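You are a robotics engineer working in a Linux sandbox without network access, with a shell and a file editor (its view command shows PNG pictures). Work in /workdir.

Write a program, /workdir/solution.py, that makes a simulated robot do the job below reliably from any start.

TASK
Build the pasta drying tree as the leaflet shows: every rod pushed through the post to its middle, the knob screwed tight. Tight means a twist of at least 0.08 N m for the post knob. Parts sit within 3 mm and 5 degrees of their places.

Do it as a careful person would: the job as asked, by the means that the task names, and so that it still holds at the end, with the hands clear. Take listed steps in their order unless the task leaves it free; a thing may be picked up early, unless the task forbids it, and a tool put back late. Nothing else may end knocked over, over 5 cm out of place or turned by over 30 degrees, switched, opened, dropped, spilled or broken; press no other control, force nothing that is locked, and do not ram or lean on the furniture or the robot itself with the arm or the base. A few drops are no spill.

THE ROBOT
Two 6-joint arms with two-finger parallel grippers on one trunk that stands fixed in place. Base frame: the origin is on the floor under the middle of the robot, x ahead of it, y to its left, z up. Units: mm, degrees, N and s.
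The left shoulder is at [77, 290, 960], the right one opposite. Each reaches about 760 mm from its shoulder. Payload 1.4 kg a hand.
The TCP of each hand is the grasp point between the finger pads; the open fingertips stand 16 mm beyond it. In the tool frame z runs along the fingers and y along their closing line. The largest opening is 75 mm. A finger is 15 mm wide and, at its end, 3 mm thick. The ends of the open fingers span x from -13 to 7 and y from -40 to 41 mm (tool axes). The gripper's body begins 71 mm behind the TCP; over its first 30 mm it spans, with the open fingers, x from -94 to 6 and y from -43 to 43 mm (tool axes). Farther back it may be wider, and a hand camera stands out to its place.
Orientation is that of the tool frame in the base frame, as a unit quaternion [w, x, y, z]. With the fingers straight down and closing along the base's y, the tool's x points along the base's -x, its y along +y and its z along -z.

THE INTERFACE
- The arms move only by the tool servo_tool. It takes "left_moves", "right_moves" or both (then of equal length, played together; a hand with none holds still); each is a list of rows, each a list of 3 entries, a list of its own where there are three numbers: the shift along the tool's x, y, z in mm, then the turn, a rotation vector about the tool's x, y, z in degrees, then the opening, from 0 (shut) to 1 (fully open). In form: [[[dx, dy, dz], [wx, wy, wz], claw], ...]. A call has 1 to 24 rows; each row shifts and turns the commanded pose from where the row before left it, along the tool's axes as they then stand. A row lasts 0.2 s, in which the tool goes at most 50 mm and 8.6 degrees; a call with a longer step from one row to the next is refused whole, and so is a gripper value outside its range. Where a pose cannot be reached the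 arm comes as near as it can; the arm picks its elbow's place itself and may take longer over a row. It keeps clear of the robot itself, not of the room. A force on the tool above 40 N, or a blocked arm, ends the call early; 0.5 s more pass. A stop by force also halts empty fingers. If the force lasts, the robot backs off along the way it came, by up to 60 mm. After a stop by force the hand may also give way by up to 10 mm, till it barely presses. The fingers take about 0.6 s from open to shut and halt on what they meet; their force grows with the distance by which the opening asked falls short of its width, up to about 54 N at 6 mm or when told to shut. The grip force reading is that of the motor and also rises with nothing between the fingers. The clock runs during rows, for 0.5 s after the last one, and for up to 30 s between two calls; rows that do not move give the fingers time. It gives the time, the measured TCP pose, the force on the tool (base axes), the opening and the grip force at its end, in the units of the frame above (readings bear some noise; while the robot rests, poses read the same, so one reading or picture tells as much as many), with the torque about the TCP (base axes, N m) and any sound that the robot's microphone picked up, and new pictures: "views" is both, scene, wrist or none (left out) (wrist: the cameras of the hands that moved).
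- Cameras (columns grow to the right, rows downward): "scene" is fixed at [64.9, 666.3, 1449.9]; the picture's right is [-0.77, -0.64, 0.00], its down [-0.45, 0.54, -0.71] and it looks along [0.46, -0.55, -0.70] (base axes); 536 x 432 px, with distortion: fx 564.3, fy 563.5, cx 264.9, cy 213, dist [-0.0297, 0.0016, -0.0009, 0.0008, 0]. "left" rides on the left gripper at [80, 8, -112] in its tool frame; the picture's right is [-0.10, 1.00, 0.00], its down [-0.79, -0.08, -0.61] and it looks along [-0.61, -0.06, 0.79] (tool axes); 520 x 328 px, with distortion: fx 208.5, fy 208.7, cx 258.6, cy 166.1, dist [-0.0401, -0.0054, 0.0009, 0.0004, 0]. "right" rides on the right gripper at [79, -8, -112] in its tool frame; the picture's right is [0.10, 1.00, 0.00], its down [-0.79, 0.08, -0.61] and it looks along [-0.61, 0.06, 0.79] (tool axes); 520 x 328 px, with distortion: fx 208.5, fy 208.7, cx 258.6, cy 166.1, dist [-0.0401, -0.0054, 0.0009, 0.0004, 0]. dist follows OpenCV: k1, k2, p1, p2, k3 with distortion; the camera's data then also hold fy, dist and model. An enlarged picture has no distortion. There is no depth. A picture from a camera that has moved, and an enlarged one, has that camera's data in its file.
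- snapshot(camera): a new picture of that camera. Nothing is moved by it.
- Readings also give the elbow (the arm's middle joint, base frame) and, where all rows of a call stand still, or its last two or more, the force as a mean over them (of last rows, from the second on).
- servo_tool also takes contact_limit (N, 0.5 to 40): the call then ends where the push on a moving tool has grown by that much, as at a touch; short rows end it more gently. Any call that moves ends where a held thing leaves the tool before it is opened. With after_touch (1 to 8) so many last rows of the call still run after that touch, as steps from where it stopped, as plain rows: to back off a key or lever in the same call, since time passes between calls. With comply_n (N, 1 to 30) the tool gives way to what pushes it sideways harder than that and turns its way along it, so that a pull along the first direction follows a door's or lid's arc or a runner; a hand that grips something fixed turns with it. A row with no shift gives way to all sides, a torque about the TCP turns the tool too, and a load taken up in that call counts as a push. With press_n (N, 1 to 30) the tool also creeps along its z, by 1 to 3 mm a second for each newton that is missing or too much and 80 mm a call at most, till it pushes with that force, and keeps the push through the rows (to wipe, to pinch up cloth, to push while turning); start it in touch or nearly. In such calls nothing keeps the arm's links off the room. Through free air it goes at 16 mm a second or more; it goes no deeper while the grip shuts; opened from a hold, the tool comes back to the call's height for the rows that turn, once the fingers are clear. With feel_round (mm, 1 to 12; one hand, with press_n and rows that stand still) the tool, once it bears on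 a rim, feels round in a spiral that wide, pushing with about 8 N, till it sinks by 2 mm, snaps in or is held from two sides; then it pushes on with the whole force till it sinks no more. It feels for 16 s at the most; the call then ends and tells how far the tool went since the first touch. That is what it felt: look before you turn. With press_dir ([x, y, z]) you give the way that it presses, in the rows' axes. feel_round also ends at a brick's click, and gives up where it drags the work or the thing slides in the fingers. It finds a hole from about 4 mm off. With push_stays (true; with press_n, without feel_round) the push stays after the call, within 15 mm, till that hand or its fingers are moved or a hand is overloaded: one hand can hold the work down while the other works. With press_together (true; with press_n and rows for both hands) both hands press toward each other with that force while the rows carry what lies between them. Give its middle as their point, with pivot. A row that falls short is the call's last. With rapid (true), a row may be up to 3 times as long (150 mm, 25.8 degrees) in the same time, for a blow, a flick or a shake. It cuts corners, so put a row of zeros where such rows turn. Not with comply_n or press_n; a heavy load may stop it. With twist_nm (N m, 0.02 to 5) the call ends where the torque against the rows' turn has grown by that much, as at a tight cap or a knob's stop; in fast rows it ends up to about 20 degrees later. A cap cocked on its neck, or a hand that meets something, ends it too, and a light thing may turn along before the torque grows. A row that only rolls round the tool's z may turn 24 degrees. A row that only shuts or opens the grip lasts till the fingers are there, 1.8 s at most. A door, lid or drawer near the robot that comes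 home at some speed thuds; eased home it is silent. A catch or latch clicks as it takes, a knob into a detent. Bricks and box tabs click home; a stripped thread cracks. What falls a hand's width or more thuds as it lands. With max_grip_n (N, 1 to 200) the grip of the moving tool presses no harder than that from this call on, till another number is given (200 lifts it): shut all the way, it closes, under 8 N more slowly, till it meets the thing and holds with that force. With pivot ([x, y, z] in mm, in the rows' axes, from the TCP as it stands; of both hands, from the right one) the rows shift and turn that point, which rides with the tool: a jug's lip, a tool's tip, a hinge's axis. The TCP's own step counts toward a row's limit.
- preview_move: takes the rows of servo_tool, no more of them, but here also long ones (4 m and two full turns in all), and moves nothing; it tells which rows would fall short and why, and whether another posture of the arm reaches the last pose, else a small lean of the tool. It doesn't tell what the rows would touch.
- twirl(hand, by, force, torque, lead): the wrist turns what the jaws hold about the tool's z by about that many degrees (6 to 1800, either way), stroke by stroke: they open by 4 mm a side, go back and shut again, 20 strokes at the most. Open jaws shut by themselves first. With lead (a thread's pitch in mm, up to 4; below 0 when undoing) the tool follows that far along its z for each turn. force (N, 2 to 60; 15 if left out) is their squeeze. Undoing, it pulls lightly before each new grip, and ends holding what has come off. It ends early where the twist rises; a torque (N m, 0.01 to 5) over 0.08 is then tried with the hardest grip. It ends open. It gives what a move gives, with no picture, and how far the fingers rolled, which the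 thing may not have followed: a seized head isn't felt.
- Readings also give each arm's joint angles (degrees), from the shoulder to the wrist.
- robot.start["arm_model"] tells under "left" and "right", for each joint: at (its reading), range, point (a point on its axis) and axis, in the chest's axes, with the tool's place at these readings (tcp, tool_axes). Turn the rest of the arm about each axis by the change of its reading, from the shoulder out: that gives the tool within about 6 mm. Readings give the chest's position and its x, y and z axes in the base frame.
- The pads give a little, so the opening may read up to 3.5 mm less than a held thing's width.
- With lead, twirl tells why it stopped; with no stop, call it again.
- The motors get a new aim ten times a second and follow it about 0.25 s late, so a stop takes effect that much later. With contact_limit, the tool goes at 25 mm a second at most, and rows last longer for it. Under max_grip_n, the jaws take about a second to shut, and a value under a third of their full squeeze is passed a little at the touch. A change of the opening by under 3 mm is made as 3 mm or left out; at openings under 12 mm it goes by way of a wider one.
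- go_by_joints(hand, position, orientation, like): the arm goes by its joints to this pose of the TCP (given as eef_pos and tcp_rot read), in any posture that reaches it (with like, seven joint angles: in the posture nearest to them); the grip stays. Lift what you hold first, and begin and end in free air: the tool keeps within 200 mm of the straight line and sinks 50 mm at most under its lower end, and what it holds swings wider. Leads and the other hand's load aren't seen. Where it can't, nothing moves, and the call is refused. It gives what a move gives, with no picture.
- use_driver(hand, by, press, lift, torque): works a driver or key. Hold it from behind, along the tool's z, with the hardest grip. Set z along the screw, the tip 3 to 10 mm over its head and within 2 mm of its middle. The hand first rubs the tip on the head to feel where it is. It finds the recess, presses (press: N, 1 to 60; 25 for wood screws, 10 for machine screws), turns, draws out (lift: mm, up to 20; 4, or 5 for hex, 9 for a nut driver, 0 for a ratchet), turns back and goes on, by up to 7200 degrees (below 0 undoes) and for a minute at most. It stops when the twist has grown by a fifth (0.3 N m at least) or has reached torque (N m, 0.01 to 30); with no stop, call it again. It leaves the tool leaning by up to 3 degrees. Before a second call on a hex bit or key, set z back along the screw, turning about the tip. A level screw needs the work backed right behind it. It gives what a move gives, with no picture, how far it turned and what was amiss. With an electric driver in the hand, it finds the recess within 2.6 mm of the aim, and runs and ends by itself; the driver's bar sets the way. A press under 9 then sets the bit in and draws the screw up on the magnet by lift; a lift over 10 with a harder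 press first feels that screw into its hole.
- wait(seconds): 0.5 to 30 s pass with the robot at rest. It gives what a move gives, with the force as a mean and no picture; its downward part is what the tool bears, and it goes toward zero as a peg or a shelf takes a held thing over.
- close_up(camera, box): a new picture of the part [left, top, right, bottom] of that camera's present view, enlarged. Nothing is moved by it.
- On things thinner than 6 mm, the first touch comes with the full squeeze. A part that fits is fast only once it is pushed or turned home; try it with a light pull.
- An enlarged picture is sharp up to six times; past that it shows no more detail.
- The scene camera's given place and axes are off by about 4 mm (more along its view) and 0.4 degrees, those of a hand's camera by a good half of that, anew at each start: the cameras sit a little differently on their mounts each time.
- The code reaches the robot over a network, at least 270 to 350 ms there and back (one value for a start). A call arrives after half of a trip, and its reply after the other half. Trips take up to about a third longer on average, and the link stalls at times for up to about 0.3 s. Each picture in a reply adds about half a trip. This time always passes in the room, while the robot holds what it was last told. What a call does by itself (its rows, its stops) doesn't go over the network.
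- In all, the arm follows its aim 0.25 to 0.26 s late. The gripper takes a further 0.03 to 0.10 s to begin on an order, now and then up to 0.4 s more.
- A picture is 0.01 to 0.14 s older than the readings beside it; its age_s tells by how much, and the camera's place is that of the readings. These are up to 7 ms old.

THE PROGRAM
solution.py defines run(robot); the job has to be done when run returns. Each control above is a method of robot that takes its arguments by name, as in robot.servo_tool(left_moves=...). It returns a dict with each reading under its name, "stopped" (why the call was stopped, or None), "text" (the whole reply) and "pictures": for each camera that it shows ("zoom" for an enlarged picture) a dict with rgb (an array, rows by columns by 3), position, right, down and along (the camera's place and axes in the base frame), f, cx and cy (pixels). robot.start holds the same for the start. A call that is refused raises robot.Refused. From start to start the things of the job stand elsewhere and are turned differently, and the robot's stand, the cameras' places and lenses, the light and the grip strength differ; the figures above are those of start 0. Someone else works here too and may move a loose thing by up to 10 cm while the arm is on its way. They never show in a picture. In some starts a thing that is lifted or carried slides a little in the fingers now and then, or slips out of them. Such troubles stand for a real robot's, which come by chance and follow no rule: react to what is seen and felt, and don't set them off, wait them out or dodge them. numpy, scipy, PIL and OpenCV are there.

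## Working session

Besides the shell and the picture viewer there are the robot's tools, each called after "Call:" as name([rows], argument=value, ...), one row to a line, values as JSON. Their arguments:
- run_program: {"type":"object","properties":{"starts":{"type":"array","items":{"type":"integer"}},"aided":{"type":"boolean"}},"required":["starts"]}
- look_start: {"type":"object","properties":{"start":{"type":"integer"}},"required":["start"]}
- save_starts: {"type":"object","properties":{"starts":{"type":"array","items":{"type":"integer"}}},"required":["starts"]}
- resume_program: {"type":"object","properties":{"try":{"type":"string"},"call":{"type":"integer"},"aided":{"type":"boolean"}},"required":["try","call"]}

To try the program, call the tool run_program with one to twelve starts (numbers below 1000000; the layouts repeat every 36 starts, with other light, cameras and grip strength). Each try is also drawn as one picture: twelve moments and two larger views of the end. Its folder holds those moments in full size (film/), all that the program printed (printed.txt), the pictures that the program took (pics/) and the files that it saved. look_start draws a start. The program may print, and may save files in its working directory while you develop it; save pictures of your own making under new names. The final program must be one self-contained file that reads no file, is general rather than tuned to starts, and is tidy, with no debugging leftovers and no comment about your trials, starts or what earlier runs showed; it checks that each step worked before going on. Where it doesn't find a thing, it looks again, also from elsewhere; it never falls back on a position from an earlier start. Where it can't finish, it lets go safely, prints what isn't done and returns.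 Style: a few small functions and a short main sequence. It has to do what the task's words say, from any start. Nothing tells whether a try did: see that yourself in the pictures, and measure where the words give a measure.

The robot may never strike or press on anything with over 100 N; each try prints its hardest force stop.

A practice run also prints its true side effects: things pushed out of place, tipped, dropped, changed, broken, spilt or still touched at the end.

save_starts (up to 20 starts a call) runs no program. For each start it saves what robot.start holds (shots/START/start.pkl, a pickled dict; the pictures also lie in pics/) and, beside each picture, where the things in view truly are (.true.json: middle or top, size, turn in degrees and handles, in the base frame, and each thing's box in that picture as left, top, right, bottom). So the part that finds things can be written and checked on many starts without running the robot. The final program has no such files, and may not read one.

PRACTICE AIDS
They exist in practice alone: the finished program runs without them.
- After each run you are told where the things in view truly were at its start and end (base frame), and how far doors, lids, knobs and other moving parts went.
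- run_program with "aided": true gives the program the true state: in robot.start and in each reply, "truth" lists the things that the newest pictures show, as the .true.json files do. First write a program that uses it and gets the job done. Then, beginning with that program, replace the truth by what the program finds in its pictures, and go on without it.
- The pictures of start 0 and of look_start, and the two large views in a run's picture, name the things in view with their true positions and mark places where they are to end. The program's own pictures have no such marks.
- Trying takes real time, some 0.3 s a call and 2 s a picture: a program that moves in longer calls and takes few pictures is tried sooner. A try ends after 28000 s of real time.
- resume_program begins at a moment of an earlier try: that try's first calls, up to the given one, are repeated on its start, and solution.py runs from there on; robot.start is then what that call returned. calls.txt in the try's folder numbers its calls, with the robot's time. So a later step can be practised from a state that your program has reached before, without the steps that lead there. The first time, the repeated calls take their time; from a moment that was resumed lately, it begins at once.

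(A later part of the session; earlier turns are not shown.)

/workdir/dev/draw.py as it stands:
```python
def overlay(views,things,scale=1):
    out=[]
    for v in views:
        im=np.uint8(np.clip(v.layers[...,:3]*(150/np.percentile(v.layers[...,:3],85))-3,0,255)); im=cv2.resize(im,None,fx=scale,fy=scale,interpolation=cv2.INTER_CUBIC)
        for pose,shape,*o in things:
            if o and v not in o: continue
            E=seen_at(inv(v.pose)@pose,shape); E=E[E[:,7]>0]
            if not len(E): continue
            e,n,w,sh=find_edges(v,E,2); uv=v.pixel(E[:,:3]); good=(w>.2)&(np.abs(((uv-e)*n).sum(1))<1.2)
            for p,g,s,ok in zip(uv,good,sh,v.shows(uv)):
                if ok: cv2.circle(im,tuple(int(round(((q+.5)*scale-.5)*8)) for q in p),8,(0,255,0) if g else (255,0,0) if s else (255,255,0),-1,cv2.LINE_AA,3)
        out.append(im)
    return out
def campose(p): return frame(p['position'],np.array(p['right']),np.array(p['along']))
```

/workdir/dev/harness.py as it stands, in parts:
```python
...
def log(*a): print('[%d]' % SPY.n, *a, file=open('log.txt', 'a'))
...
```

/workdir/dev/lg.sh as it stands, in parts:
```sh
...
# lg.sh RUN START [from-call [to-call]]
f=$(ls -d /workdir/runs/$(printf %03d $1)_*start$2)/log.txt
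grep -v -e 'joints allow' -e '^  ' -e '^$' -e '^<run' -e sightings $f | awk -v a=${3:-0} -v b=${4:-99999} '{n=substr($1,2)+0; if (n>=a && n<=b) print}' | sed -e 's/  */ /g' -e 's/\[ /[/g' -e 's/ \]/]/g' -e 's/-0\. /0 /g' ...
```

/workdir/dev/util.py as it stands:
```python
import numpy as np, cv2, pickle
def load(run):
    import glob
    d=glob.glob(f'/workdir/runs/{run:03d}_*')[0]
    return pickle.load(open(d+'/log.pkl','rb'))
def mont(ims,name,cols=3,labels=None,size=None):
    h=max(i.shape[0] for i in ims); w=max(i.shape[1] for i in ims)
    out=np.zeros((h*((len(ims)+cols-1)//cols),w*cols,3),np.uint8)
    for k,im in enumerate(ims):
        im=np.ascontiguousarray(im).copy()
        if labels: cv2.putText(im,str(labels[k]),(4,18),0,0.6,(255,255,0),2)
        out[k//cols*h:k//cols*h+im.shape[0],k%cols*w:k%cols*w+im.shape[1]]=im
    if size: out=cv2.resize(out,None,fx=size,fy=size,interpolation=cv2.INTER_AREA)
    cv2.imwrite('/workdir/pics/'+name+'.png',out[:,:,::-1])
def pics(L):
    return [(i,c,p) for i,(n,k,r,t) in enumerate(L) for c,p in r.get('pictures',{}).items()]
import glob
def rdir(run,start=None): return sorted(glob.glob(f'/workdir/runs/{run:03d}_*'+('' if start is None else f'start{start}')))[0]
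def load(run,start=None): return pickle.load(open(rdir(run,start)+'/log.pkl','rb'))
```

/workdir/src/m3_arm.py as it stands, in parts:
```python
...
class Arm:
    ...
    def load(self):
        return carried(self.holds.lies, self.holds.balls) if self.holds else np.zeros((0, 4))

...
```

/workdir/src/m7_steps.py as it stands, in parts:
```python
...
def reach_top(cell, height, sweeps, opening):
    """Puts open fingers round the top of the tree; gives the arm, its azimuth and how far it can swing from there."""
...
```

View /workdir/runs/035_start4/film.png

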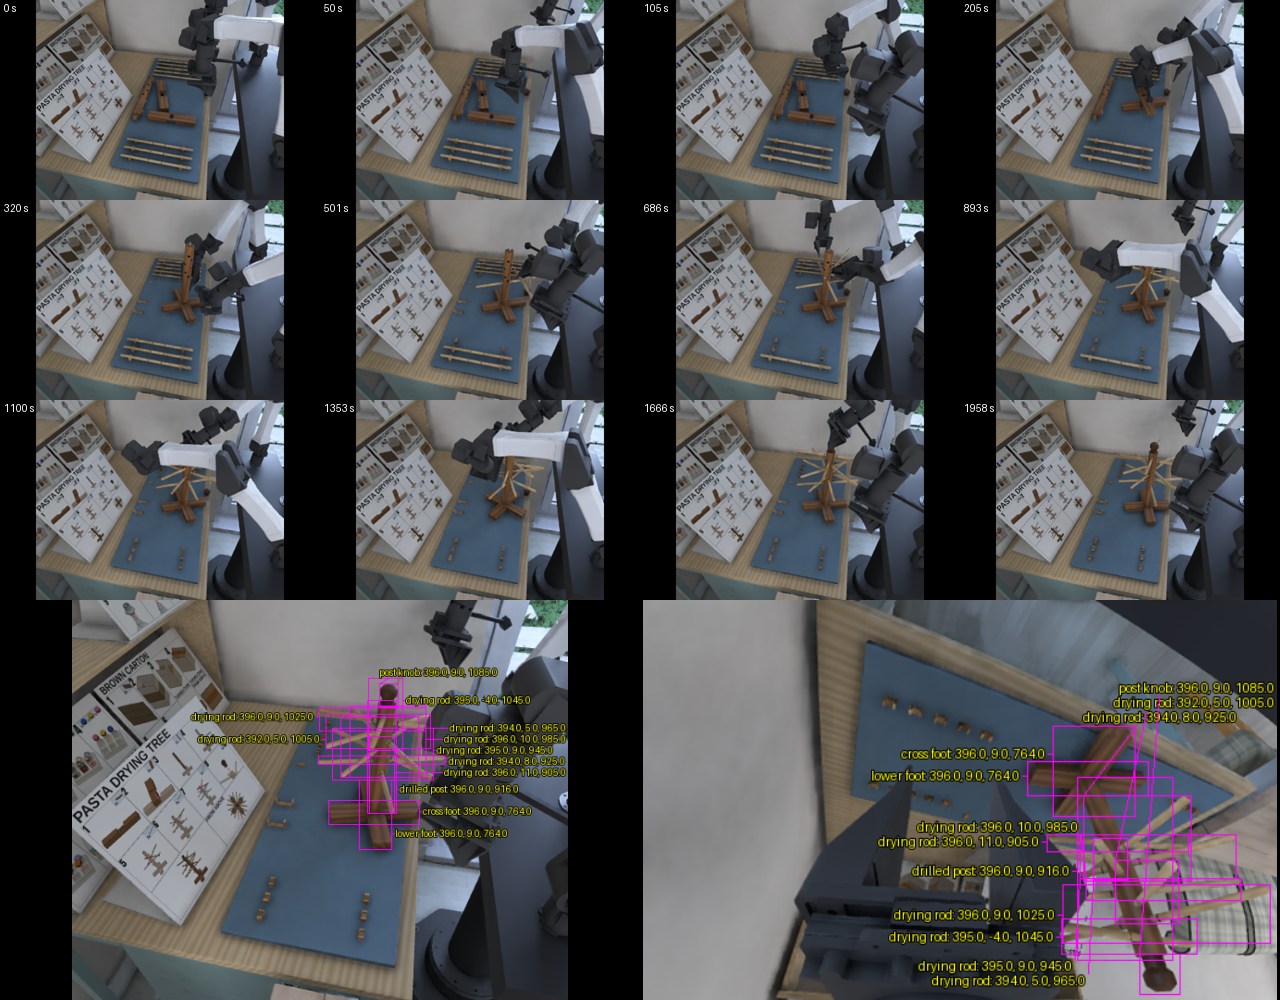

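```bash
cd /workdir; cat dev/lib.py; python3 - <<'E'
import pickle
f=open('runs/035_start4/rec.pkl','rb')
n=0
while True:
    try: r=pickle.load(f)
    except EOFError: break
    if r[0]=='call' and r[1]>1100 and r[4].get('truth'):
        print(r[1], r[2]); 
        for t in r[4]['truth'][:4]: print(t)
        break
E
```

```text
import glob,pickle,json,os,sys; sys.path.insert(0,'/workdir/dev')
from util import *
for f in sorted(glob.glob('/workdir/src/m*.py'))+['/workdir/dev/draw.py','/workdir/dev/harness.py']: exec(compile(open(f).read(),f,'exec'))
def log(*a): print('[%d]'%SPY.n,*a)
def record(*a): pass
def start_truth(s):
    T={}
    for c in ['scene','left','right']:
        for t in json.load(open(f'/workdir/shots/{s}/pics/000_{c}.true.json'))['things']: T[(t['name'],tuple(t['centre']))]=t
    return list(T.values())
def true_board(s):
    T=start_truth(s); b=[t for t in T if t['name']=='dowel board'][0]
    ys=np.array([t['centre'][:2] for t in T if t['name']=='drying rod']); return shift(*b['centre'][:2],752)@turn(Z,-np.degrees(np.polyfit(ys[:,1],ys[:,0],1)[0]))
class Still:
    Refused=type('Refused',(Exception,),{})
    def __init__(s,start): s.start=start
def records(run,start=None):
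    f=open(rdir(run,start)+'/rec.pkl','rb'); out=[]
    while True:
        try: out.append(pickle.load(f))
        except EOFError: return out
class Tape:
    """offline access to the observations of a run"""
    def __init__(s,run,start=None):
        s.dir=rdir(run,start); R=records(run,start); s.calls={r[1]:r[2:] for r in R if r[0]=='call'}
        s.obs={r[1]:r[2:] for r in R if r[0]=='observe'}
        s.files=sorted((f for f in glob.glob(s.dir+'/pics/*.png') if not os.path.basename(f).startswith('000_')),key=lambda f:int(os.path.basename(f).split('_')[0]))
        os.makedirs('/tmp/off',exist_ok=True); os.chdir('/tmp/off')
        s.cell=Cell(Spy(Still([r for r in R if r[0]=='start'][0][1])))
    def picture(s,i):
        p=json.load(open(s.files[i][:-3]+'json')); p['rgb']=cv2.imread(s.files[i])[:,:,::-1].copy(); return p
    def at(s,n):
        state,V,parts,guesses,SPY.truth=s.obs[n]; SPY.n=n; c=s.cell; unsnap(c,copy.deepcopy(state)); views=[]
        for i,name,pose,q,zoom in V:
            a=getattr(c,name); p=s.picture(i)
            if zoom<1.01: p.update(fy=a.wide.focal[1],dist=a.wide.dist)
            v=View(p,pose,a.balance,zoom); v.arm,v.q_read,v.index=a,q,i; views.append(v)
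        return c,views,[every(c)[k] for k in parts],[{every(c)[k]:T for k,T in g.items()} for g in guesses]
def snapshots(t,ck,first=0,last=10**6):
    """wide views of a Tape between two calls, posed by the calibration in a checkpoint"""
    n,_,state,_=pickle.load(open(t.dir+'/ck_%s.pkl'%ck,'rb')); c=t.cell; unsnap(c,state); views=[]; i=0; reply=None; SPY.n=n
    for k in sorted(t.calls):
        name,args,r=t.calls[k]
        if 'left_eef_pos' in r: reply=r
        if name in('snapshot','close_up'):
            if name=='snapshot' and first<=k<=last and args['camera']!='scene':
                a=getattr(c,args['camera']); a.take_reading(reply); p=t.picture(i); p.update(fy=a.wide.focal[1],dist=a.wide.dist)
                v=View(p,a.camera_at(a.q_read),a.balance,1); v.arm,v.q_read,v.index=a,a.q_read,i; views.append(v)
            i+=1
    return c,views
1101 servo_tool
{'name': 'lower foot', 'centre': [408.0, 3.0, 764.0], 'size': [220.0, 44.0, 24.0], 'yaw': -162.0, 'tilt': 0, 'foot_top_z': [752.0, 776.0]}
{'name': 'cross foot', 'centre': [408.0, 3.0, 764.0], 'size': [220.0, 44.0, 24.0], 'yaw': 108.0, 'tilt': 0, 'foot_top_z': [752.0, 776.0]}
{'name': 'drilled post', 'centre': [408.0, 3.0, 916.0], 'size': [36.0, 36.0, 324.0], 'yaw': 17.0, 'tilt': 0, 'foot_top_z': [754.0, 1078.0]}
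{'name': 'drying rod', 'centre': [406.0, 2.0, 985.0], 'size': [280.0, 10.0, 10.0], 'yaw': 39.0, 'tilt': 90, 'foot_top_z': [981.0, 990.0]}
```

```bash
cd /workdir; cat > dev/offs.py <<'E'
"""offs.py RUN START [from [to]] : true rod offsets whenever one changes by 2 mm"""
import sys,pickle,glob,numpy as np
run,start=int(sys.argv[1]),sys.argv[2]; a=int(sys.argv[3]) if len(sys.argv)>3 else 0; b=int(sys.argv[4]) if len(sys.argv)>4 else 1e9
f=open(glob.glob('/workdir/runs/%03d_*start%s'%(run,start))[0]+'/rec.pkl','rb'); last={}; lastp=None; calls=[]
while True:
    try: r=pickle.load(f)
    except EOFError: break
    if r[0]!='call': continue
    T=r[4].get('truth') or []
    P=[t for t in T if t['name']=='drilled post']
    if not P or P[0]['centre'][2]<890 or P[0]['tilt']>0: continue
    p=P[0]; out={}
    for t in T:
        if t['name']=='drying rod':
            d=np.subtract(t['centre'],p['centre']); y=np.radians(t['yaw']); u=np.array([np.cos(y),np.sin(y)])
            k=(t['centre'][2]-905)/20
            if abs(k-round(k))<.2 and 0<=round(k)<8 and abs(d[0]*u[1]-d[1]*u[0])<4: out[round(k)]=round(d[:2]@u)
    ch=[k for k in out if k in last and abs(out[k]-last[k])>=2 and abs(last[k])<40]
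    pm=lastp is not None and (np.hypot(*np.subtract(p['centre'],lastp['centre'])[:2])>3 or abs(p['yaw']-lastp['yaw'])>3)
    if (ch or pm) and a<=r[1]<=b: print(r[1],r[2][:5],'post',np.array(p['centre'][:2],int),p['yaw'],' '.join(('%d:%d%s'%(k+1,v,'*' if k in ch else '')) for k,v in sorted({**last,**out}.items())))
    for k in out:
        if k in ch or k not in last or abs(last[k])>=40: last[k]=out[k]
    if pm or lastp is None: lastp=p
E
python3 dev/offs.py 35 4 900; echo; python3 dev/offs.py 35 1 1020;  echo; python3 dev/offs.py 35 3 880 1240
```

```text
905 servo post [407   3] 17.0 1:-2 2:-1 3:1 4:-1 5:-4 6:-1* 7:-1 8:108
953 servo post [408   4] 17.0 1:-2 2:-2 3:1 4:0 5:-3 6:1* 7:0 8:0
974 servo post [408   4] 17.0 1:-2 2:-1 3:1 4:-1 5:-4 6:0 7:-1 8:-3*
981 servo post [408   3] 17.0 1:-2 2:-1 3:1 4:0 5:-4 6:1 7:-1 8:-1*
1004 servo post [408   4] 17.0 1:-3* 2:-1 3:1 4:0 5:-4 6:1 7:-1 8:0
1005 servo post [408   3] 17.0 1:-2 2:-1 3:1 4:1 5:-3 6:1 7:0 8:1*
1009 servo post [407   4] 17.0 1:-2 2:-2 3:2 4:1 5:-3 6:3* 7:0 8:2
1011 servo post [408   3] 17.0 1:-2 2:-1 3:1 4:1 5:-4 6:1* 7:0 8:1
1015 servo post [408   3] 17.0 1:-2 2:-1 3:1 4:1 5:-3 6:3* 7:0 8:2
1020 servo post [408   4] 17.0 1:-2 2:-2 3:1 4:2* 5:-3 6:3 7:0 8:3*
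1054 servo post [407   4] 17.0 1:-2 2:-1 3:1 4:2 5:-2* 6:3 7:-1 8:5*
1060 servo post [407   4] 17.0 1:-1* 2:-2 3:1 4:2 5:-2 6:3 7:-1 8:6
1064 servo post [407   4] 17.0 1:-1 2:-2 3:1 4:3 5:-3 6:4 7:0 8:7*
1069 servo post [407   3] 17.0 1:-2 2:-1 3:1 4:2 5:-4* 6:4 7:0 8:6
1074 servo post [407   4] 17.0 1:-1 2:-2 3:1 4:3 5:-2* 6:4 7:0 8:8
1084 servo post [407   4] 17.0 1:-1 2:-2 3:1 4:3 5:-1 6:4 7:-1 8:9*
1089 servo post [407   3] 17.0 1:-2 2:-2 3:1 4:2 5:-4* 6:4 7:0 8:8
1090 servo post [407   4] 17.0 1:-2 2:-1 3:1 4:3 5:-2* 6:4 7:-1 8:9
1091 servo post [408   3] 17.0 1:-2 2:-1 3:1 4:3 5:-2 6:5* 7:0 8:9
1100 servo post [408   3] 17.0 1:-2 2:-1 3:1 4:3 5:-2 6:5 7:0 8:11*
1104 servo post [407   3] 17.0 1:-1 2:-2 3:1 4:4* 5:-1 6:6 7:0 8:12
1110 servo post [407   7] -11.0 1:-1 2:-2 3:1 4:5 5:-1 6:6 7:0 8:12
1113 servo post [407   8] -11.0 1:-2 2:-3* 3:1 4:4 5:-2 6:6 7:1 8:11
1121 servo post [396   9] -75.0 1:-2 2:-2 3:1 4:4 5:-1 6:6 7:0 8:13*

1079 servo post [311   8] -30.0 1:-1 2:0 3:1 4:-2 5:1* 6:-2 7:-1 8:1
1147 servo post [310   9] -32.0 1:-1 2:1 3:2 4:-1 5:1 6:-1 7:1* 8:1
1157 servo post [310   9] -32.0 1:-2* 2:1 3:2 4:-1 5:2 6:-1 7:1 8:1
1167 servo post [310   9] -32.0 1:-1 2:0 3:2 4:-1 5:3* 6:-1 7:0 8:1
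1215 servo post [311   9] -32.0 1:-1 2:0 3:3* 4:-1 5:4 6:-1 7:1 8:1
1219 servo post [311   9] -32.0 1:-1 2:0 3:3 4:-1 5:5* 6:-1 7:1 8:1
1235 servo post [310   5] -43.0 1:-1 2:1 3:3 4:-1 5:6 6:0 7:3* 8:1
1237 servo post [309   6] -43.0 1:-1 2:1 3:3 4:-2 5:7* 6:-1 7:3 8:2*
1242 servo post [309   1] -55.0 1:-1 2:1 3:4 4:-2 5:7 6:-1 7:4 8:2
1247 close post [309   1] -55.0 1:-2 2:1 3:4 4:-2 5:7 6:-1 7:5* 8:3
1251 servo post [308  -1] -60.0 1:-2 2:1 3:4 4:-3* 5:8 6:-2 7:7* 8:4*
1252 servo post [308  -1] -60.0 1:-2 2:1 3:5* 4:-2 5:9* 6:-1 7:8 8:4
1255 servo post [300  -6] -91.0 1:-3 2:2* 3:7* 4:-2 5:10 6:0 7:10* 8:4
1259 servo post [299  -6] -91.0 1:-3 2:2 3:7 4:-2 5:11* 6:-1 7:9 8:4
1263 servo post [301  -7] -91.0 1:-2 2:2 3:6 4:-1* 5:10 6:0 7:10 8:3
1264 snaps post [301  -7] -91.0 1:-2 2:2 3:6 4:-1 5:10 6:1* 7:11 8:2*
1274 servo post [300  -8] -98.0 1:-3 2:2 3:6 4:-2 5:10 6:0 7:10 8:3
1284 servo post [300 -13] -110.0 1:-2 2:3 3:7 4:-1 5:10 6:3* 7:11 8:3
1286 servo post [300 -13] -110.0 1:-2 2:2 3:7 4:-1 5:10 6:2 7:10 8:4*
1288 servo post [299 -14] -116.0 1:-2 2:3 3:7 4:-1 5:10 6:3 7:11 8:3
1291 servo post [299 -14] -115.0 1:-2 2:3 3:8 4:0 5:11 6:3 7:12* 8:2*
1294 servo post [295  -8] -148.0 1:-2 2:3 3:6 4:-1 5:10 6:3 7:11 8:3

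927 servo post [441  44] -8.0 1:-2 2:0 3:0 4:1 5:0 6:1* 7:-1 8:0
937 servo post [441  45] -8.0 1:-2 2:0 3:0 4:0 5:0 6:-1* 7:1 8:0
979 servo post [440  45] -9.0 1:-1 2:1 3:1 4:1 5:0 6:1* 7:-1 8:1
1012 servo post [440  45] -9.0 1:-1 2:1 3:0 4:2* 5:0 6:2 7:-2* 8:1
1017 servo post [440  45] -9.0 1:-1 2:0 3:1 4:1 5:0 6:1 7:0* 8:1
1070 servo post [439  45] -12.0 1:-1 2:1 3:1 4:1 5:0 6:3* 7:-1 8:1
1083 servo post [436  44] -19.0 1:-2 2:1 3:0 4:1 5:-1 6:3 7:-1 8:-1
1084 snaps post [435  43] -19.0 1:-1 2:1 3:0 4:2 5:0 6:4 7:-2* 8:1
1094 snaps post [434  42] -23.0 1:-2 2:1 3:0 4:2 5:-1 6:4 7:-3 8:0
1103 servo post [427  43] -40.0 1:-1 2:1 3:0 4:2 5:-1 6:5* 7:-3 8:1
1107 servo post [427  44] -40.0 1:-1 2:2* 3:0 4:2 5:-1 6:5 7:-2 8:0
1119 servo post [424  42] -45.0 1:-3* 2:1 3:-1 4:2 5:-2 6:6 7:-4* 8:1
1120 snaps post [425  43] -45.0 1:-1* 2:1 3:0 4:2 5:-1 6:5 7:-3 8:0
1129 servo post [424  43] -45.0 1:-1 2:2 3:-1 4:4* 5:-2 6:7* 7:-4 8:1
1133 servo post [424  44] -45.0 1:-1 2:1 3:0 4:2* 5:-2 6:6 7:-3 8:0
1135 servo post [424  43] -45.0 1:-1 2:2 3:-1 4:4* 5:-2 6:7 7:-4 8:2*
1146 servo post [422  43] -50.0 1:-1 2:1 3:0 4:4 5:-1 6:7 7:-4 8:2
1160 snaps post [421  43] -50.0 1:-1 2:3 3:-1 4:5 5:-2 6:9* 7:-6* 8:3
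1170 snaps post [422  43] -51.0 1:-1 2:3 3:-1 4:5 5:-2 6:9 7:-6 8:4*
1186 servo post [423  44] -58.0 1:-1 2:3 3:-1 4:5 5:-2 6:10 7:-6 8:4
1187 servo post [423  44] -58.0 1:-1 2:2 3:-2* 4:4 5:-2 6:9 7:-6 8:2*
1191 servo post [423  44] -58.0 1:-2 2:2 3:-2 4:4 5:-3* 6:9 7:-6 8:2
1195 servo post [422  45] -58.0 1:-1 2:2 3:-1 4:5 5:-1* 6:9 7:-6 8:2
1201 servo post [423  44] -58.0 1:-2 2:2 3:-2 4:4 5:-3* 6:9 7:-6 8:2
1205 servo post [422  45] -58.0 1:-1 2:2 3:-1 4:5 5:-1* 6:9 7:-6 8:3
1207 servo post [422  43] -61.0 1:-2 2:2 3:-1 4:4 5:-3* 6:9 7:-7 8:3
1208 servo post [422  43] -61.0 1:-1 2:2 3:-1 4:5 5:-2 6:10 7:-6 8:4*
1212 snaps post [420  44] -65.0 1:-1 2:3 3:-1 4:6* 5:-2 6:11* 7:-7 8:6*
1213 close post [420  43] -65.0 1:-1 2:2 3:-1 4:5 5:-1* 6:10 7:-6 8:6
1217 servo post [419  42] -72.0 1:-2 2:3 3:-1 4:5 5:-4* 6:9* 7:-7 8:5
1221 servo post [419  41] -72.0 1:-1 2:3 3:-2 4:6 5:-2* 6:11* 7:-7 8:7
1222 snaps post [419  41] -72.0 1:-1 2:3 3:-1 4:7 5:-1 6:11 7:-7 8:8*
1225 servo post [419  42] -72.0 1:-1 2:3 3:-2 4:6 5:-2 6:11 7:-8* 8:7
1227 servo post [415  42] -82.0 1:-1 2:3 3:-1 4:6 5:-2 6:11 7:-7 8:8
1231 servo post [411  40] -97.0 1:-1 2:3 3:-1 4:6 5:-1 6:10 7:-6* 8:10*
1234 servo post [411  39] -97.0 1:-1 2:3 3:-1 4:7 5:-2 6:11 7:-8* 8:11
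1237 servo post [400  47] -146.0 1:-1 2:3 3:-2 4:7 5:-2 6:11 7:-8 8:10
1240 servo post [400  47] -146.0 1:-1 2:3 3:-1 4:8* 5:0* 6:12 7:-7 8:12*
```

```bash
cd /workdir; grep -l -i crack runs/03*/log.txt; cat > dev/offs2.py <<'E'
"""offs2.py RUN STARTS : true rod offsets at each step's start and at each reach_top"""
import sys,pickle,glob,re,numpy as np
run=int(sys.argv[1])
for start in sys.argv[2:]:
    d=glob.glob('/workdir/runs/%03d_*start%s'%(run,start))[0]; print('== start',start)
    marks=[(int(m[1]),m[2][:28]) for l in open(d+'/log.txt') if (m:=re.match(r'\[(\d+)\] (=== STEP.*|reach_top.*|=== DONE|=== FAIL.*|TROUBLE.*)',l))]
    f=open(d+'/rec.pkl','rb'); hist={k:[] for k in range(8)}; shown=None
    while True:
        try: r=pickle.load(f)
        except EOFError: r=('call',10**6,0,0,{})
        if r[0]!='call': continue
        while marks and marks[0][0]<r[1]:
            m=marks.pop(0); cur=' '.join('%5.1f'%np.mean(h[-4:]) for h in hist.values() if h)
            if cur: print('%5d %-28s'%m,cur)
        if r[1]==10**6: break
        T=r[4].get('truth') or []
        P=[t for t in T if t['name']=='drilled post']
        if not P or P[0]['centre'][2]<890 or P[0]['tilt']>0: continue
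        p=P[0]
        for t in T:
            if t['name']=='drying rod':
                d_=np.subtract(t['centre'],p['centre']); y=np.radians(t['yaw']); u=np.array([np.cos(y),np.sin(y)])
                k=(t['centre'][2]-905)/20
                if abs(k-round(k))<.2 and 0<=round(k)<8 and abs(d_[0]*u[1]-d_[1]*u[0])<4 and abs(d_[:2]@u)<45:
                    h=hist[round(k)]; v=d_[:2]@u
                    if h and abs(h[-1]-v)>3: h.clear()
                    h.append(v)
E
python3 dev/offs2.py 35 4 16 19 | awk '!/TROUBLE/' | awk '/== start/{c=0} /STEP 13/{print; c=1; next} !c{print}'
```

```text
== start 4
  250 === STEP 6 fit rod 2          -0.9
  335 === STEP 7 fit rod 3          -0.9  -1.3
  415 === STEP 8 fit rod 4          -0.9  -1.3  -1.3
  512 === STEP 9 fit rod 5           0.0  -1.3  -1.3   0.0
  588 === STEP 10 fit rod 6         -0.9  -1.3  -1.3   0.0  -1.4
  691 === STEP 11 fit rod 7         -0.9  -0.9  -0.9   0.0  -0.7   0.0
  691 reach_top left -65 42 32.5    -0.9  -0.9  -0.9   0.0  -0.7   0.0
  844 === STEP 12 fit rod 8         -1.8  -1.4   2.2  -0.3  -4.0   1.1   0.0
  844 reach_top left -15 -48 32.5   -1.8  -1.4   2.2  -0.3  -4.0   1.1   0.0
  925 === STEP 13 screw the knob t  -2.2  -1.0   1.3   0.0  -3.6   0.0  -1.0  -2.1
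== start 16
  322 === STEP 6 fit rod 2          -1.1
  398 === STEP 7 fit rod 3          -0.7  -0.7
  398 reach_top left -70 36 32.5    -0.7  -0.7
  532 === STEP 8 fit rod 4           0.0  -1.1  -0.8
  613 === STEP 9 fit rod 5          -1.0  -1.0  -0.8  -1.4
  613 reach_top left -70 24 32.5    -1.0  -1.0  -0.8  -1.4
  769 === STEP 10 fit rod 6         -1.0  -1.0  -0.8  -1.4  -0.5
  848 === STEP 11 fit rod 7         -1.0  -1.0  -0.8  -1.4  -0.5  -0.9
  848 reach_top left -50 -12 32.5   -1.0  -1.0  -0.8  -1.4  -0.5  -0.9
  951 === STEP 12 fit rod 8          0.0  -1.0  -1.4  -1.4  -1.3  -0.9   0.0
  951 reach_top right 30 72 17.7     0.0  -1.0  -1.4  -1.4  -1.3  -0.9   0.0
 1037 === STEP 13 screw the knob t  -1.3  -0.9  -0.4  -0.9   0.0  -1.0   0.7   0.0
== start 19
  302 === STEP 6 fit rod 2          -0.8
  302 reach_top left -65 -6 32.5    -0.8
  391 === STEP 7 fit rod 3           0.0  -0.6
  391 reach_top left -70 36 32.5     0.0  -0.6
  498 === STEP 8 fit rod 4           0.0  -0.1  -0.8
  603 === STEP 9 fit rod 5           0.0   0.0  -1.4   0.0
  603 reach_top left -70 24 32.5     0.0   0.0  -1.4   0.0
  730 === STEP 10 fit rod 6          1.0   0.0  -1.4   0.0   0.5
  730 reach_top left -70 6 32.5      1.0   0.0  -1.4   0.0   0.5
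  818 === STEP 11 fit rod 7          0.0   0.0  -1.4   0.4   1.2  -1.6
  818 reach_top left -55 -18 32.5    0.0   0.0  -1.4   0.4   1.2  -1.6
  915 === STEP 12 fit rod 8          1.0   0.0  -1.4   0.7   0.0  -1.9  -0.4
  915 reach_top right 20 66 23.3     1.0   0.0  -1.4   0.7   0.0  -1.9  -0.4
 1023 === STEP 13 screw the knob t   0.0   0.0  -1.0   1.3   1.0  -2.0   0.0  -1.4
```

```bash
cd /workdir; cat > dev/kn.py <<'E'
"""kn.py RUN START from to : true knob and post at each call"""
import sys,pickle,glob,numpy as np
run,start,a,b=int(sys.argv[1]),sys.argv[2],int(sys.argv[3]),int(sys.argv[4])
f=open(glob.glob('/workdir/runs/%03d_*start%s'%(run,start))[0]+'/rec.pkl','rb')
while True:
    try: r=pickle.load(f)
    except EOFError: break
    if r[0]!='call' or not a<=r[1]<=b or r[2]!='servo_tool': continue
    T={t['name']:t for t in r[4].get('truth') or []}; h='left' if 'left_moves' in r[3] else 'right'
    g=lambda n:(np.array(T[n]['centre'],int),int(T[n]['yaw']),T[n]['tilt']) if n in T else ('','','')
    print(r[1],len(r[3][h+'_moves']),'w %.0f'%r[4][h+'_width'],'knob',*g('post knob'),'post',*g('drilled post'),'foot',*g('cross foot')[1:],'tcp',r[4][h+'_eef_pos'],'M',r[4][h+'_moment'][2])
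E
python3 dev/kn.py 35 4 1048 1066; python3 dev/kn.py 35 4 1107 1125;  python3 dev/kn.py 35 1 1151 1160; python3 dev/kn.py 35 1 1231 1257
```

```text
1048 11 w 47 knob [ 408    3 1088] 141 0 post [408   3 916] 17 0 foot 108 0 tcp [405.2, -1.5, 1093.5] M -0.04
1049 3 w 33 knob [ 406    4 1088] 141 0 post [407   3 916] 17 0 foot 108 0 tcp [404.9, -1.5, 1093.3] M 0.01
1050 11 w 33 knob [ 408    5 1088] 67 0 post [408   4 916] 17 0 foot 108 0 tcp [407.2, 4.1, 1090.1] M 0.04
1051 3 w 47 knob [ 408    3 1088] 67 0 post [408   3 916] 17 0 foot 108 0 tcp [407.2, 3.9, 1090.2] M 0.0
1052 11 w 47 knob [ 408    3 1088] 67 0 post [408   3 916] 17 0 foot 108 0 tcp [404.4, -0.6, 1094.1] M -0.03
1053 3 w 33 knob [ 405    3 1088] 67 0 post [407   3 916] 17 0 foot 108 0 tcp [404.2, -0.6, 1094.3] M -0.03
1054 12 w 33 knob [ 407    5 1087] -8 0 post [407   4 916] 17 0 foot 108 0 tcp [407.8, 4.3, 1091.6] M 0.08
1055 3 w 47 knob [ 408    3 1087] -8 0 post [408   3 916] 17 0 foot 108 0 tcp [407.9, 4.2, 1091.8] M 0.04
1058 11 w 47 knob [ 408    3 1087] -8 0 post [408   3 916] 17 0 foot 108 0 tcp [404.9, 0.1, 1093.6] M -0.06
1059 3 w 33 knob [ 406    4 1087] -8 0 post [407   3 916] 17 0 foot 108 0 tcp [404.9, -0.1, 1094.0] M 0.0
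1060 11 w 33 knob [ 407    5 1087] -82 0 post [407   4 916] 17 0 foot 108 0 tcp [408.2, 4.0, 1091.0] M 0.02
1061 3 w 47 knob [ 408    3 1087] -82 0 post [408   3 916] 17 0 foot 108 0 tcp [408.3, 3.8, 1091.2] M -0.01
1062 12 w 47 knob [ 408    3 1087] -82 0 post [408   3 916] 17 0 foot 108 0 tcp [405.1, 0.4, 1094.4] M 0.02
1063 3 w 33 knob [ 406    3 1087] -82 0 post [407   3 916] 17 0 foot 108 0 tcp [404.9, 0.6, 1094.5] M 0.0
1064 12 w 33 knob [ 407    5 1087] -157 0 post [407   4 916] 17 0 foot 108 0 tcp [408.3, 3.6, 1091.3] M 0.04
1065 3 w 47 knob [ 408    3 1087] -157 0 post [408   3 916] 17 0 foot 108 0 tcp [408.0, 2.9, 1091.4] M 0.02
1108 11 w 47 knob [ 408    3 1085] -33 0 post [408   3 916] 17 0 foot 108 0 tcp [404.8, -0.7, 1091.8] M -0.08
1109 3 w 33 knob [ 406    4 1085] -33 0 post [407   3 916] 17 0 foot 108 0 tcp [404.7, -0.5, 1091.9] M -0.02
1110 11 w 33 knob [ 407    7 1085] -95 0 post [407   7 916] -11 0 foot 81 0 tcp [405.4, 5.3, 1089.0] M 0.17
1111 3 w 47 knob [ 407    7 1085] -94 0 post [407   7 916] -11 0 foot 81 0 tcp [405.2, 5.4, 1089.3] M 0.04
1112 11 w 47 knob [ 407    7 1085] -94 0 post [407   7 916] -11 0 foot 81 0 tcp [403.5, -0.7, 1091.4] M -0.03
1113 3 w 33 knob [ 406    8 1085] -94 0 post [407   8 916] -11 0 foot 81 0 tcp [403.2, -0.3, 1091.8] M -0.04
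1114 11 w 33 knob [ 407    6 1085] -95 0 post [407   7 916] -11 0 foot 80 0 tcp [404.9, 4.7, 1089.3] M 0.16
1115 3 w 47 knob [ 407    7 1085] -95 0 post [407   7 916] -11 0 foot 80 0 tcp [404.9, 4.5, 1089.6] M 0.02
1118 11 w 47 knob [ 407    7 1085] -95 0 post [407   7 916] -11 0 foot 80 0 tcp [405.2, 4.6, 1091.8] M -0.04
1119 3 w 32 knob [ 406    8 1085] -95 0 post [407   7 916] -11 0 foot 80 0 tcp [404.3, 5.0, 1091.8] M -0.06
1120 21 w 33 knob [ 400   10 1085] -160 1 post [398   9 916] -76 1 foot 16 0 tcp [403.4, 8.6, 1087.6] M 0.26
1121 3 w 47 knob [ 396    9 1085] -159 0 post [396   9 916] -75 0 foot 16 0 tcp [404.3, 9.3, 1088.4] M 0.0
1124 6 w 47 knob [ 396    9 1085] -159 0 post [396   9 916] -75 0 foot 16 0 tcp [360.5, 6.5, 1126.4] M 0.05
1125 19 w 47 knob [ 396    9 1085] -159 0 post [396   9 916] -75 0 foot 16 0 tcp [250.7, -309.9, 1017.7] M 0.01
1152 12 w 47 knob [ 311    9 1089] -39 0 post [311   9 916] -32 0 foot 60 0 tcp [309.2, 14.5, 1102.3] M 0.01
1153 3 w 33 knob [ 310    9 1089] -39 0 post [311   9 916] -32 0 foot 60 0 tcp [308.8, 14.9, 1102.3] M 0.01
1154 11 w 33 knob [ 309    9 1088] -113 0 post [310   9 916] -32 0 foot 60 0 tcp [307.8, 15.7, 1104.2] M 0.03
1155 3 w 47 knob [ 311    9 1088] -113 0 post [311   9 916] -32 0 foot 60 0 tcp [308.1, 15.0, 1104.4] M 0.0
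1156 11 w 47 knob [ 311    9 1088] -113 0 post [311   9 916] -32 0 foot 60 0 tcp [309.3, 13.6, 1104.4] M -0.09
1157 3 w 33 knob [ 310    9 1088] -113 0 post [310   9 916] -32 0 foot 60 0 tcp [309.0, 14.0, 1104.7] M -0.03
1158 11 w 33 knob [ 310    9 1088] 172 0 post [310   9 916] -32 0 foot 59 0 tcp [307.4, 15.5, 1106.4] M 0.03
1159 3 w 47 knob [ 311    9 1088] 172 0 post [311   9 916] -32 0 foot 59 0 tcp [307.4, 15.4, 1106.6] M 0.04
1232 12 w 47 knob [ 311    9 1085] -152 0 post [311   9 916] -32 0 foot 59 0 tcp [305.9, 14.4, 1100.8] M -0.06
1233 3 w 33 knob [ 307    9 1085] -152 1 post [309   9 916] -32 1 foot 59 0 tcp [304.8, 15.5, 1101.3] M 0.03
1234 11 w 33 knob [ 306   11 1085] 162 1 post [308   8 916] -43 1 foot 48 0 tcp [305.0, 16.9, 1103.2] M 0.13
1235 3 w 47 knob [ 310    5 1085] 162 0 post [310   5 916] -43 0 foot 48 0 tcp [305.1, 16.7, 1103.5] M 0.08
1236 11 w 47 knob [ 310    5 1085] 163 0 post [310   5 916] -43 0 foot 48 0 tcp [306.6, 13.6, 1100.2] M -0.01
1237 3 w 33 knob [ 308    6 1085] 163 0 post [309   6 916] -43 0 foot 48 0 tcp [306.1, 14.1, 1100.7] M 0.03
1238 11 w 28 knob [ 294    5 1086] 150 3 post [302   3 917] -55 3 foot 35 0 tcp [305.9, 16.4, 1104.2] M 0.11
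1239 3 w 48 knob [ 307    3 1085] 151 1 post [308   2 916] -55 1 foot 35 0 tcp [306.2, 16.1, 1104.5] M 0.03
1242 12 w 48 knob [ 309    1 1085] 151 0 post [309   1 916] -55 0 foot 35 0 tcp [303.0, 8.3, 1099.9] M 0.0
1243 3 w 32 knob [ 305    0 1085] 151 1 post [307   1 916] -55 1 foot 35 0 tcp [302.0, 9.3, 1100.4] M 0.01
1244 21 w 24 knob [ 287   -3 1086] 151 4 post [299  -1 917] -55 4 foot 35 0 tcp [305.0, 11.7, 1103.2] M 0.09
1245 3 w 47 knob [ 306   -1 1085] 151 1 post [307   0 916] -55 1 foot 35 0 tcp [306.7, 10.8, 1103.9] M 0.01
1248 12 w 47 knob [ 309    1 1085] 151 0 post [309   1 916] -55 0 foot 35 0 tcp [304.0, 6.0, 1099.7] M -0.03
1249 3 w 33 knob [ 305    0 1085] 151 1 post [307   1 916] -55 1 foot 35 0 tcp [302.9, 6.8, 1100.1] M 0.06
1250 11 w 29 knob [ 290   -3 1086] 146 3 post [300  -2 917] -60 3 foot 30 0 tcp [302.4, 8.8, 1104.0] M 0.07
1251 3 w 47 knob [ 307   -2 1085] 146 0 post [308  -1 916] -60 0 foot 30 0 tcp [302.6, 8.9, 1104.3] M 0.0
1252 11 w 47 knob [ 308   -1 1085] 146 0 post [308  -1 916] -60 0 foot 30 0 tcp [304.4, 6.3, 1099.8] M -0.02
1253 3 w 33 knob [ 306   -2 1085] 146 1 post [307  -1 916] -60 0 foot 30 0 tcp [303.5, 7.4, 1100.1] M 0.0
1254 12 w 29 knob [ 292   -2 1086] 115 2 post [297  -5 916] -91 2 foot 0 0 tcp [303.3, 8.9, 1103.4] M 0.08
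1255 3 w 47 knob [ 300   -6 1085] 115 0 post [300  -6 916] -91 0 foot 0 0 tcp [303.7, 8.7, 1103.7] M 0.02
```

```bash
cd /workdir; cat src/m2*; grep -h checkpoint runs/035_start{1,3,4,7,16,19}/log.txt | grep -E "checkpoint 1[34]"
```

```text
# ---------------------------------------------------------------- pictures

class View:
    """A picture, its camera's pose, and soft maps of the colours that matter."""

    def __init__(self, picture, pose, balance, zoom=1):
        self.pose, self.zoom = pose, zoom
        self.focal = np.array([picture["f"], picture.get("fy", picture["f"])])
        self.centre = np.array([picture["cx"], picture["cy"]])
        self.dist = picture.get("dist", np.zeros(5))
        self.size = np.array(picture["rgb"].shape[1::-1])
        rgb = cv2.GaussianBlur(np.float32(picture["rgb"] * balance), (0, 0), .7) + 3
        robot = cv2.morphologyEx(np.float32(classes(rgb)[..., 3]), cv2.MORPH_OPEN, np.ones((5, 5)))
        self.layers = np.dstack([rgb, robot])

    def pixel(self, local):
        """Pixels of points given in the camera's frame."""
        x, y = (local[..., i] / np.maximum(local[..., 2], 1e-3) for i in (0, 1))
        k1, k2, p1, p2 = self.dist[:4]
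        r = np.minimum(x * x + y * y, 3.2)
        g = 1 + k1 * r + k2 * r * r
        return np.stack([x * g + 2 * p1 * x * y + p2 * (r + 2 * x * x),
                         y * g + p1 * (r + 2 * y * y) + 2 * p2 * x * y], -1) * self.focal + self.centre

    def project(self, points):
        return self.pixel(apply(inv(self.pose), points))

    def shows(self, uv):
        return ((uv > 2) & (uv < self.size - 3)).all(-1)

    def box(self, points):
        """The part of the picture, in its own proportions, that holds these points."""
        uv = np.clip(self.project(points), 0, self.size)
        half = self.size * np.clip((np.ptp(uv, axis=0) / self.size).max() + .04, 1 / 6, .98) / 2
        middle = np.clip((uv.min(0) + uv.max(0)) / 2, half, self.size - half)
        return np.r_[middle - half, middle + half].round(1).tolist()

    def without(self, balls):
        """The same view with these balls painted over, as if the robot hid them."""
        view, local = copy.copy(self), apply(inv(self.pose), balls[:, :3])
        view.layers, ahead = self.layers.copy(), local[:, 2] > .5 * norm(local, axis=1)
        radii = balls[ahead, 3] * self.focal[0] / local[ahead, 2] + 1.5
        for uv, radius in zip(self.pixel(local[ahead]).round().astype(int), radii):
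            cv2.circle(view.layers, uv.tolist(), int(radius), (40, 40, 40, 1), -1)
        return view

    def sample(self, uv):
        flat = np.float32(np.clip(uv, -9, 999)).reshape(len(uv), -1, 2)
        return cv2.remap(self.layers, flat, None, cv2.INTER_LINEAR,
                         borderMode=cv2.BORDER_REPLICATE).reshape(uv.shape[:-1] + (4,))

    def colours(self, points):
        """Blue, wood and pale at these places; all zero where a place is hidden or out of view."""
        uv = self.project(points)
        return classes(self.sample(uv)[..., :3])[..., :3] * self.shows(uv)[..., None]


def camera_pose(picture):
    return frame(picture["position"], picture["right"], np.array(picture["along"]))


def classes(rgb):
    """How far each colour is that of the board, dark wood, pale wood and the robot."""
    warm, red = np.log(rgb[..., 0] / rgb[..., 2]), np.log(rgb[..., 0] / rgb[..., 1])
    blue, wood = ramp(-red, .12, .19), ramp(red, .19, .26)
    grey = (1 - blue) * ramp(-warm, -.12, -.02) * ramp(-rgb.mean(-1), -125, -105)
    return np.stack([blue, wood, ramp(warm, .12, .27) * (1 - wood), grey], -1)


def white_balance(rgb):
    """Gains that give the board, the bluest large thing in the picture, its own colour."""
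    c = cv2.blur(np.float32(rgb), (5, 5)).reshape(-1, 3) + 3
    c = c[c.mean(1) > 45]
    red = np.log(c[:, 0] / c[:, 1])
    board = np.median(c[red < np.percentile(red, 1) + .06], 0)
    return np.exp([-.24, 0, .18]) * board[1] / board


def common_shift(score, steps, normal, reach):
    """How far across itself each point of an outline moves when the whole is shifted onto the most edges."""
    ticks = np.linspace(-1.2 * reach, 1.2 * reach, 25)
    shifts = grid(ticks, ticks)
    votes = cv2.GaussianBlur(np.float32(np.minimum(score, 4)), (0, 1), max(1, reach / 8))
    index = np.clip(normal @ shifts.T - steps[0], 0, len(steps) - 1).round().astype(int)
    total = np.take_along_axis(votes, index, 1).sum(0) * np.exp(-.15 * (shifts ** 2).sum(1) / reach ** 2)
    return normal @ shifts[total.argmax()]


GAMMA_BIAS = .3    # pixels by which a blurred edge seems to lie on its dark side


def find_edges(view, outline, reach):
    """For each outline point: the likeliest edge across it, the normal, a weight, and if it shows."""
    uv = view.pixel(outline[:, :3])
    tangent = unit(view.pixel(outline[:, :3] + .1 * outline[:, 3:6]) - uv)
    normal = tangent[:, ::-1] * [-1, 1]
    steps = np.arange(-int(1.4 * reach) - 4, int(1.4 * reach) + 5.)
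    across = uv[:, None] + steps[:, None] * normal[:, None]
    c = sum(view.sample(across + k * tangent[:, None]) for k in (-1.5, 0, 1.5)) / 3
    c, grey = c[..., :3], c[..., 3]
    slope, steps = norm(c[:, 4:-2] - c[:, 2:-4], axis=2), steps[3:-3]
    warm, red, light = np.log([c[..., 0] / c[..., 2], c[..., 0] / c[..., 1], c.mean(2)])
    inner, outer = warm[:, 1:-5], warm[:, 5:-1]
    darker, paler, clear = light[:, 5:-1] - light[:, 1:-5], red[:, 5:-1] - red[:, 1:-5], 1 - grey[:, 6:]
    likely = np.choose(outline[:, 6:7].astype(int), [
        ramp(inner, -.15, .2) * ramp(inner - outer + np.abs(darker), 0, .15) * clear,
        ramp(inner, 0, .2) * ramp(np.max([inner - outer, -darker, 2 * paler], 0), 0, .2) * clear,
        ramp(darker, .1, .4) * ramp(np.maximum(inner, outer), .1, .3),
        ramp(-inner, .1, .25) * ramp(outer - inner, .1, .4),
        .5 * ramp(np.minimum(inner, outer), .2, .4),
        grey[:, :-6] * clear])
    inside = (outline[:, 7] > 0) & (outline[:, 2] > 20) & view.shows(uv)
    peak = (slope >= np.roll(slope, 1, 1)) & (slope > np.roll(slope, -1, 1))
    score = peak * np.sqrt(slope) * likely * inside[:, None]
    middle, width = (common_shift(score, steps, normal, reach)[:, None], reach / 2) if reach > 4 else (0, reach)
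    score = (score * np.exp(-.5 * ((steps - middle) / width) ** 2))[:, 1:-1]
    rows, best = np.arange(len(uv)), score.argmax(1) + 1
    a, b, c = (slope[rows, best + k] for k in (-1, 0, 1))
    offset = steps[best] + np.clip(.5 * (a - c) / np.minimum(a - 2 * b + c, -1e-6), -.5, .5)
    offset += GAMMA_BIAS * np.tanh(darker[rows, best])
    near = slice(len(steps) // 2, len(steps) // 2 + 7)
    hidden = (grey[:, near].max(1) > .7) | (light[:, near].max(1) < np.log(40))
    weight = ramp(b * likely[rows, best], 4, 20) * (score.max(1) > 0)
    return uv + offset[:, None] * normal, normal, weight, inside & ~hidden


class Fit:
    """Parameters x that lay the things of a model on the edges in some views.

    model(x) lists (pose, shape) pairs, or (pose, shape, view, ...) for what only some views show.
    x is drawn to zero with the given spread; reaches say how far edges are sought in each round.
    """

    def __init__(self, views, model, spread, reaches):
        self.x = np.zeros(len(spread))
        prior = np.diag(1 / np.square(np.maximum(spread, 1e-3)))
        for reach in reaches:
            r, weight, shows, widths, J, self.owner = self.linearise(views, model, reach)
            step = np.zeros(len(spread))
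            for scale in np.geomspace(widths / (1 if reach > 3 else 2), np.maximum(.6, widths / 8), 6):
                w = weight / (1 + ((r + J @ step) / scale) ** 2) ** 2
                self.information = J.T @ (J * w[:, None]) + prior
                step = -np.linalg.solve(self.information, J.T @ (w * r) + prior @ self.x)
            self.x = self.x + step
        self.good = (weight > .2) & (np.abs(r + J @ step) < 1.2)
        self.count, self.shows = self.good.sum(), shows | self.good
        self.share = self.count / max(1, self.shows.sum())
        self.score = self.count - .3 * self.shows.sum()
        self.poses = [thing[0] for thing in model(self.x)]

    def linearise(self, views, model, reach):
        nudged = [model(self.x + d) for d in 1e-3 * np.eye(len(self.x))]
        out = []
        for view, (k, (pose, shape, *only_in)) in itertools.product(views, enumerate(model(self.x))):
            if only_in and view not in only_in:
                continue
            poses = inv(view.pose) @ np.array([pose] + [things[k][0] for things in nudged])
            outline = seen_at(poses[0], shape)
            keep = (outline[:, 7] > 0) & (outline[:, 2] > 20) & view.shows(view.pixel(outline[:, :3]))
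            outline = outline[keep] if keep.any() else outline[:1]
            pixels = np.clip(reach * view.focal[0] / np.median(outline[:, 2]), 2, 50)
            edge, normal, weight, shows = find_edges(view, outline, pixels)
            steps, blur = poses @ inv(poses[0]), np.hypot(.95, .3 * view.zoom)
            uv = view.pixel(outline[:, :3] @ steps[:, :3, :3].transpose(0, 2, 1) + steps[:, None, :3, 3])
            r = ((uv - edge) * normal).sum(-1) * (weight > 0) / blur
            ones = np.ones(len(weight), int)
            out.append((r[0], weight, shows, ones * pixels / blur, (r[1:] - r[0]).T / 1e-3, ones * k))
        return [np.concatenate(column) for column in zip(*out)]

    def support(self, *things):
        """How many edge points of these things were found, and how many are in view."""
        mine = np.isin(self.owner, things)
        return self.good[mine].sum(), self.shows[mine].sum()


CELL = 4
MAP_X, MAP_Y = np.arange(60, 800, CELL), np.arange(-640, 640, CELL)
MAP = grid(MAP_X, MAP_Y, [0])


def plan_view(view, z):
    """The picture's colour classes as a map of the level z."""
    return view.colours((MAP + z * Z).reshape(len(MAP_X), -1, 3))


def best_matches(plan, template, extent, yaws, count=1):
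    """Poses at which a template (a function of x and y) agrees best with a map, best first."""
    ticks = np.arange(-extent, extent + 1, CELL)
    cells = grid(ticks, ticks, [0])
    scores = []
    for yaw in yaws:
        kernel = template(*apply(turn(Z, -yaw), cells).T[:2]).reshape(len(ticks), len(ticks), -1)
        scores.append(sum(cv2.filter2D(np.float32(plan[..., c]), -1, np.float32(kernel[..., c]),
                                       borderType=cv2.BORDER_CONSTANT) for c in range(plan.shape[2])))
    scores, found = np.array(scores), []
    for _ in range(count):
        k, i, j = np.unravel_index(scores.argmax(), scores.shape)
        found.append(shift(MAP_X[i], MAP_Y[j], 0) @ turn(Z, yaws[k]))
        scores[:, max(0, i - 8):i + 9, max(0, j - 8):j + 9] = -np.inf
    return found


def board_template(x, y):
    inside = (np.abs(x) < 170) & (np.abs(y) < 400)
    rim = (np.abs(x) < 200) & (np.abs(y) < 430) & ~inside
    rod = (np.abs(x) < 140) & (np.abs(y[:, None] - RACK_Y).min(1) < 7)
    return np.column_stack([inside - 2. * rim - 2. * rod, 0 * x, 2. * rim + 3. * rod - inside])


def fit_board(view, guess, reaches):
    return Fit([view], lambda x: [(guess @ twist(x), board_shape)], [30, 30, 30, 4, 4, 4], reaches)


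def sight_board(view, guess=None):
    """The board's pose as this view has it, or None."""
    def guesses():
        if guess is not None:
            yield guess
        plan = plan_view(view, BOARD_Z + 8)
        flat = shift(BOARD_Z * Z) @ best_matches(plan, board_template, 440, np.arange(-12, 13, 2))[0]
        yield from (flat @ shift(x, y, 0) for x, y in grid((0, -15, 15), (0, -20, 20)))

    fits = []
    for T in guesses():
        fits.append(fit_board(view, T, (16, 10, 6, 4, 2)))
        if fits[-1].share > .8:
            break
    best = max(fits, key=lambda fit: fit.count)
    return best if best.count > 60 and best.share > .5 else None
[1027] === checkpoint 13 call 1027 t 1707.3 real 1254 cpu 192
[1297] === checkpoint 14 call 1297 t 2283.7 real 1567 cpu 211
[883] === checkpoint 13 call 883 t 1527.0 real 1110 cpu 172
[1240] === checkpoint 14 call 1240 t 2313.5 real 1527 cpu 195
[925] === checkpoint 13 call 925 t 1517.3 real 1134 cpu 188
[1124] === checkpoint 14 call 1124 t 1951.8 real 1363 cpu 201
[1105] === checkpoint 13 call 1105 t 1883.4 real 1333 cpu 174
[1037] === checkpoint 13 call 1037 t 1651.0 real 1271 cpu 201
[2327] === checkpoint 14 call 2327 t 4415.8 real 2887 cpu 294
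[1023] === checkpoint 13 call 1023 t 1674.2 real 1202 cpu 177
```

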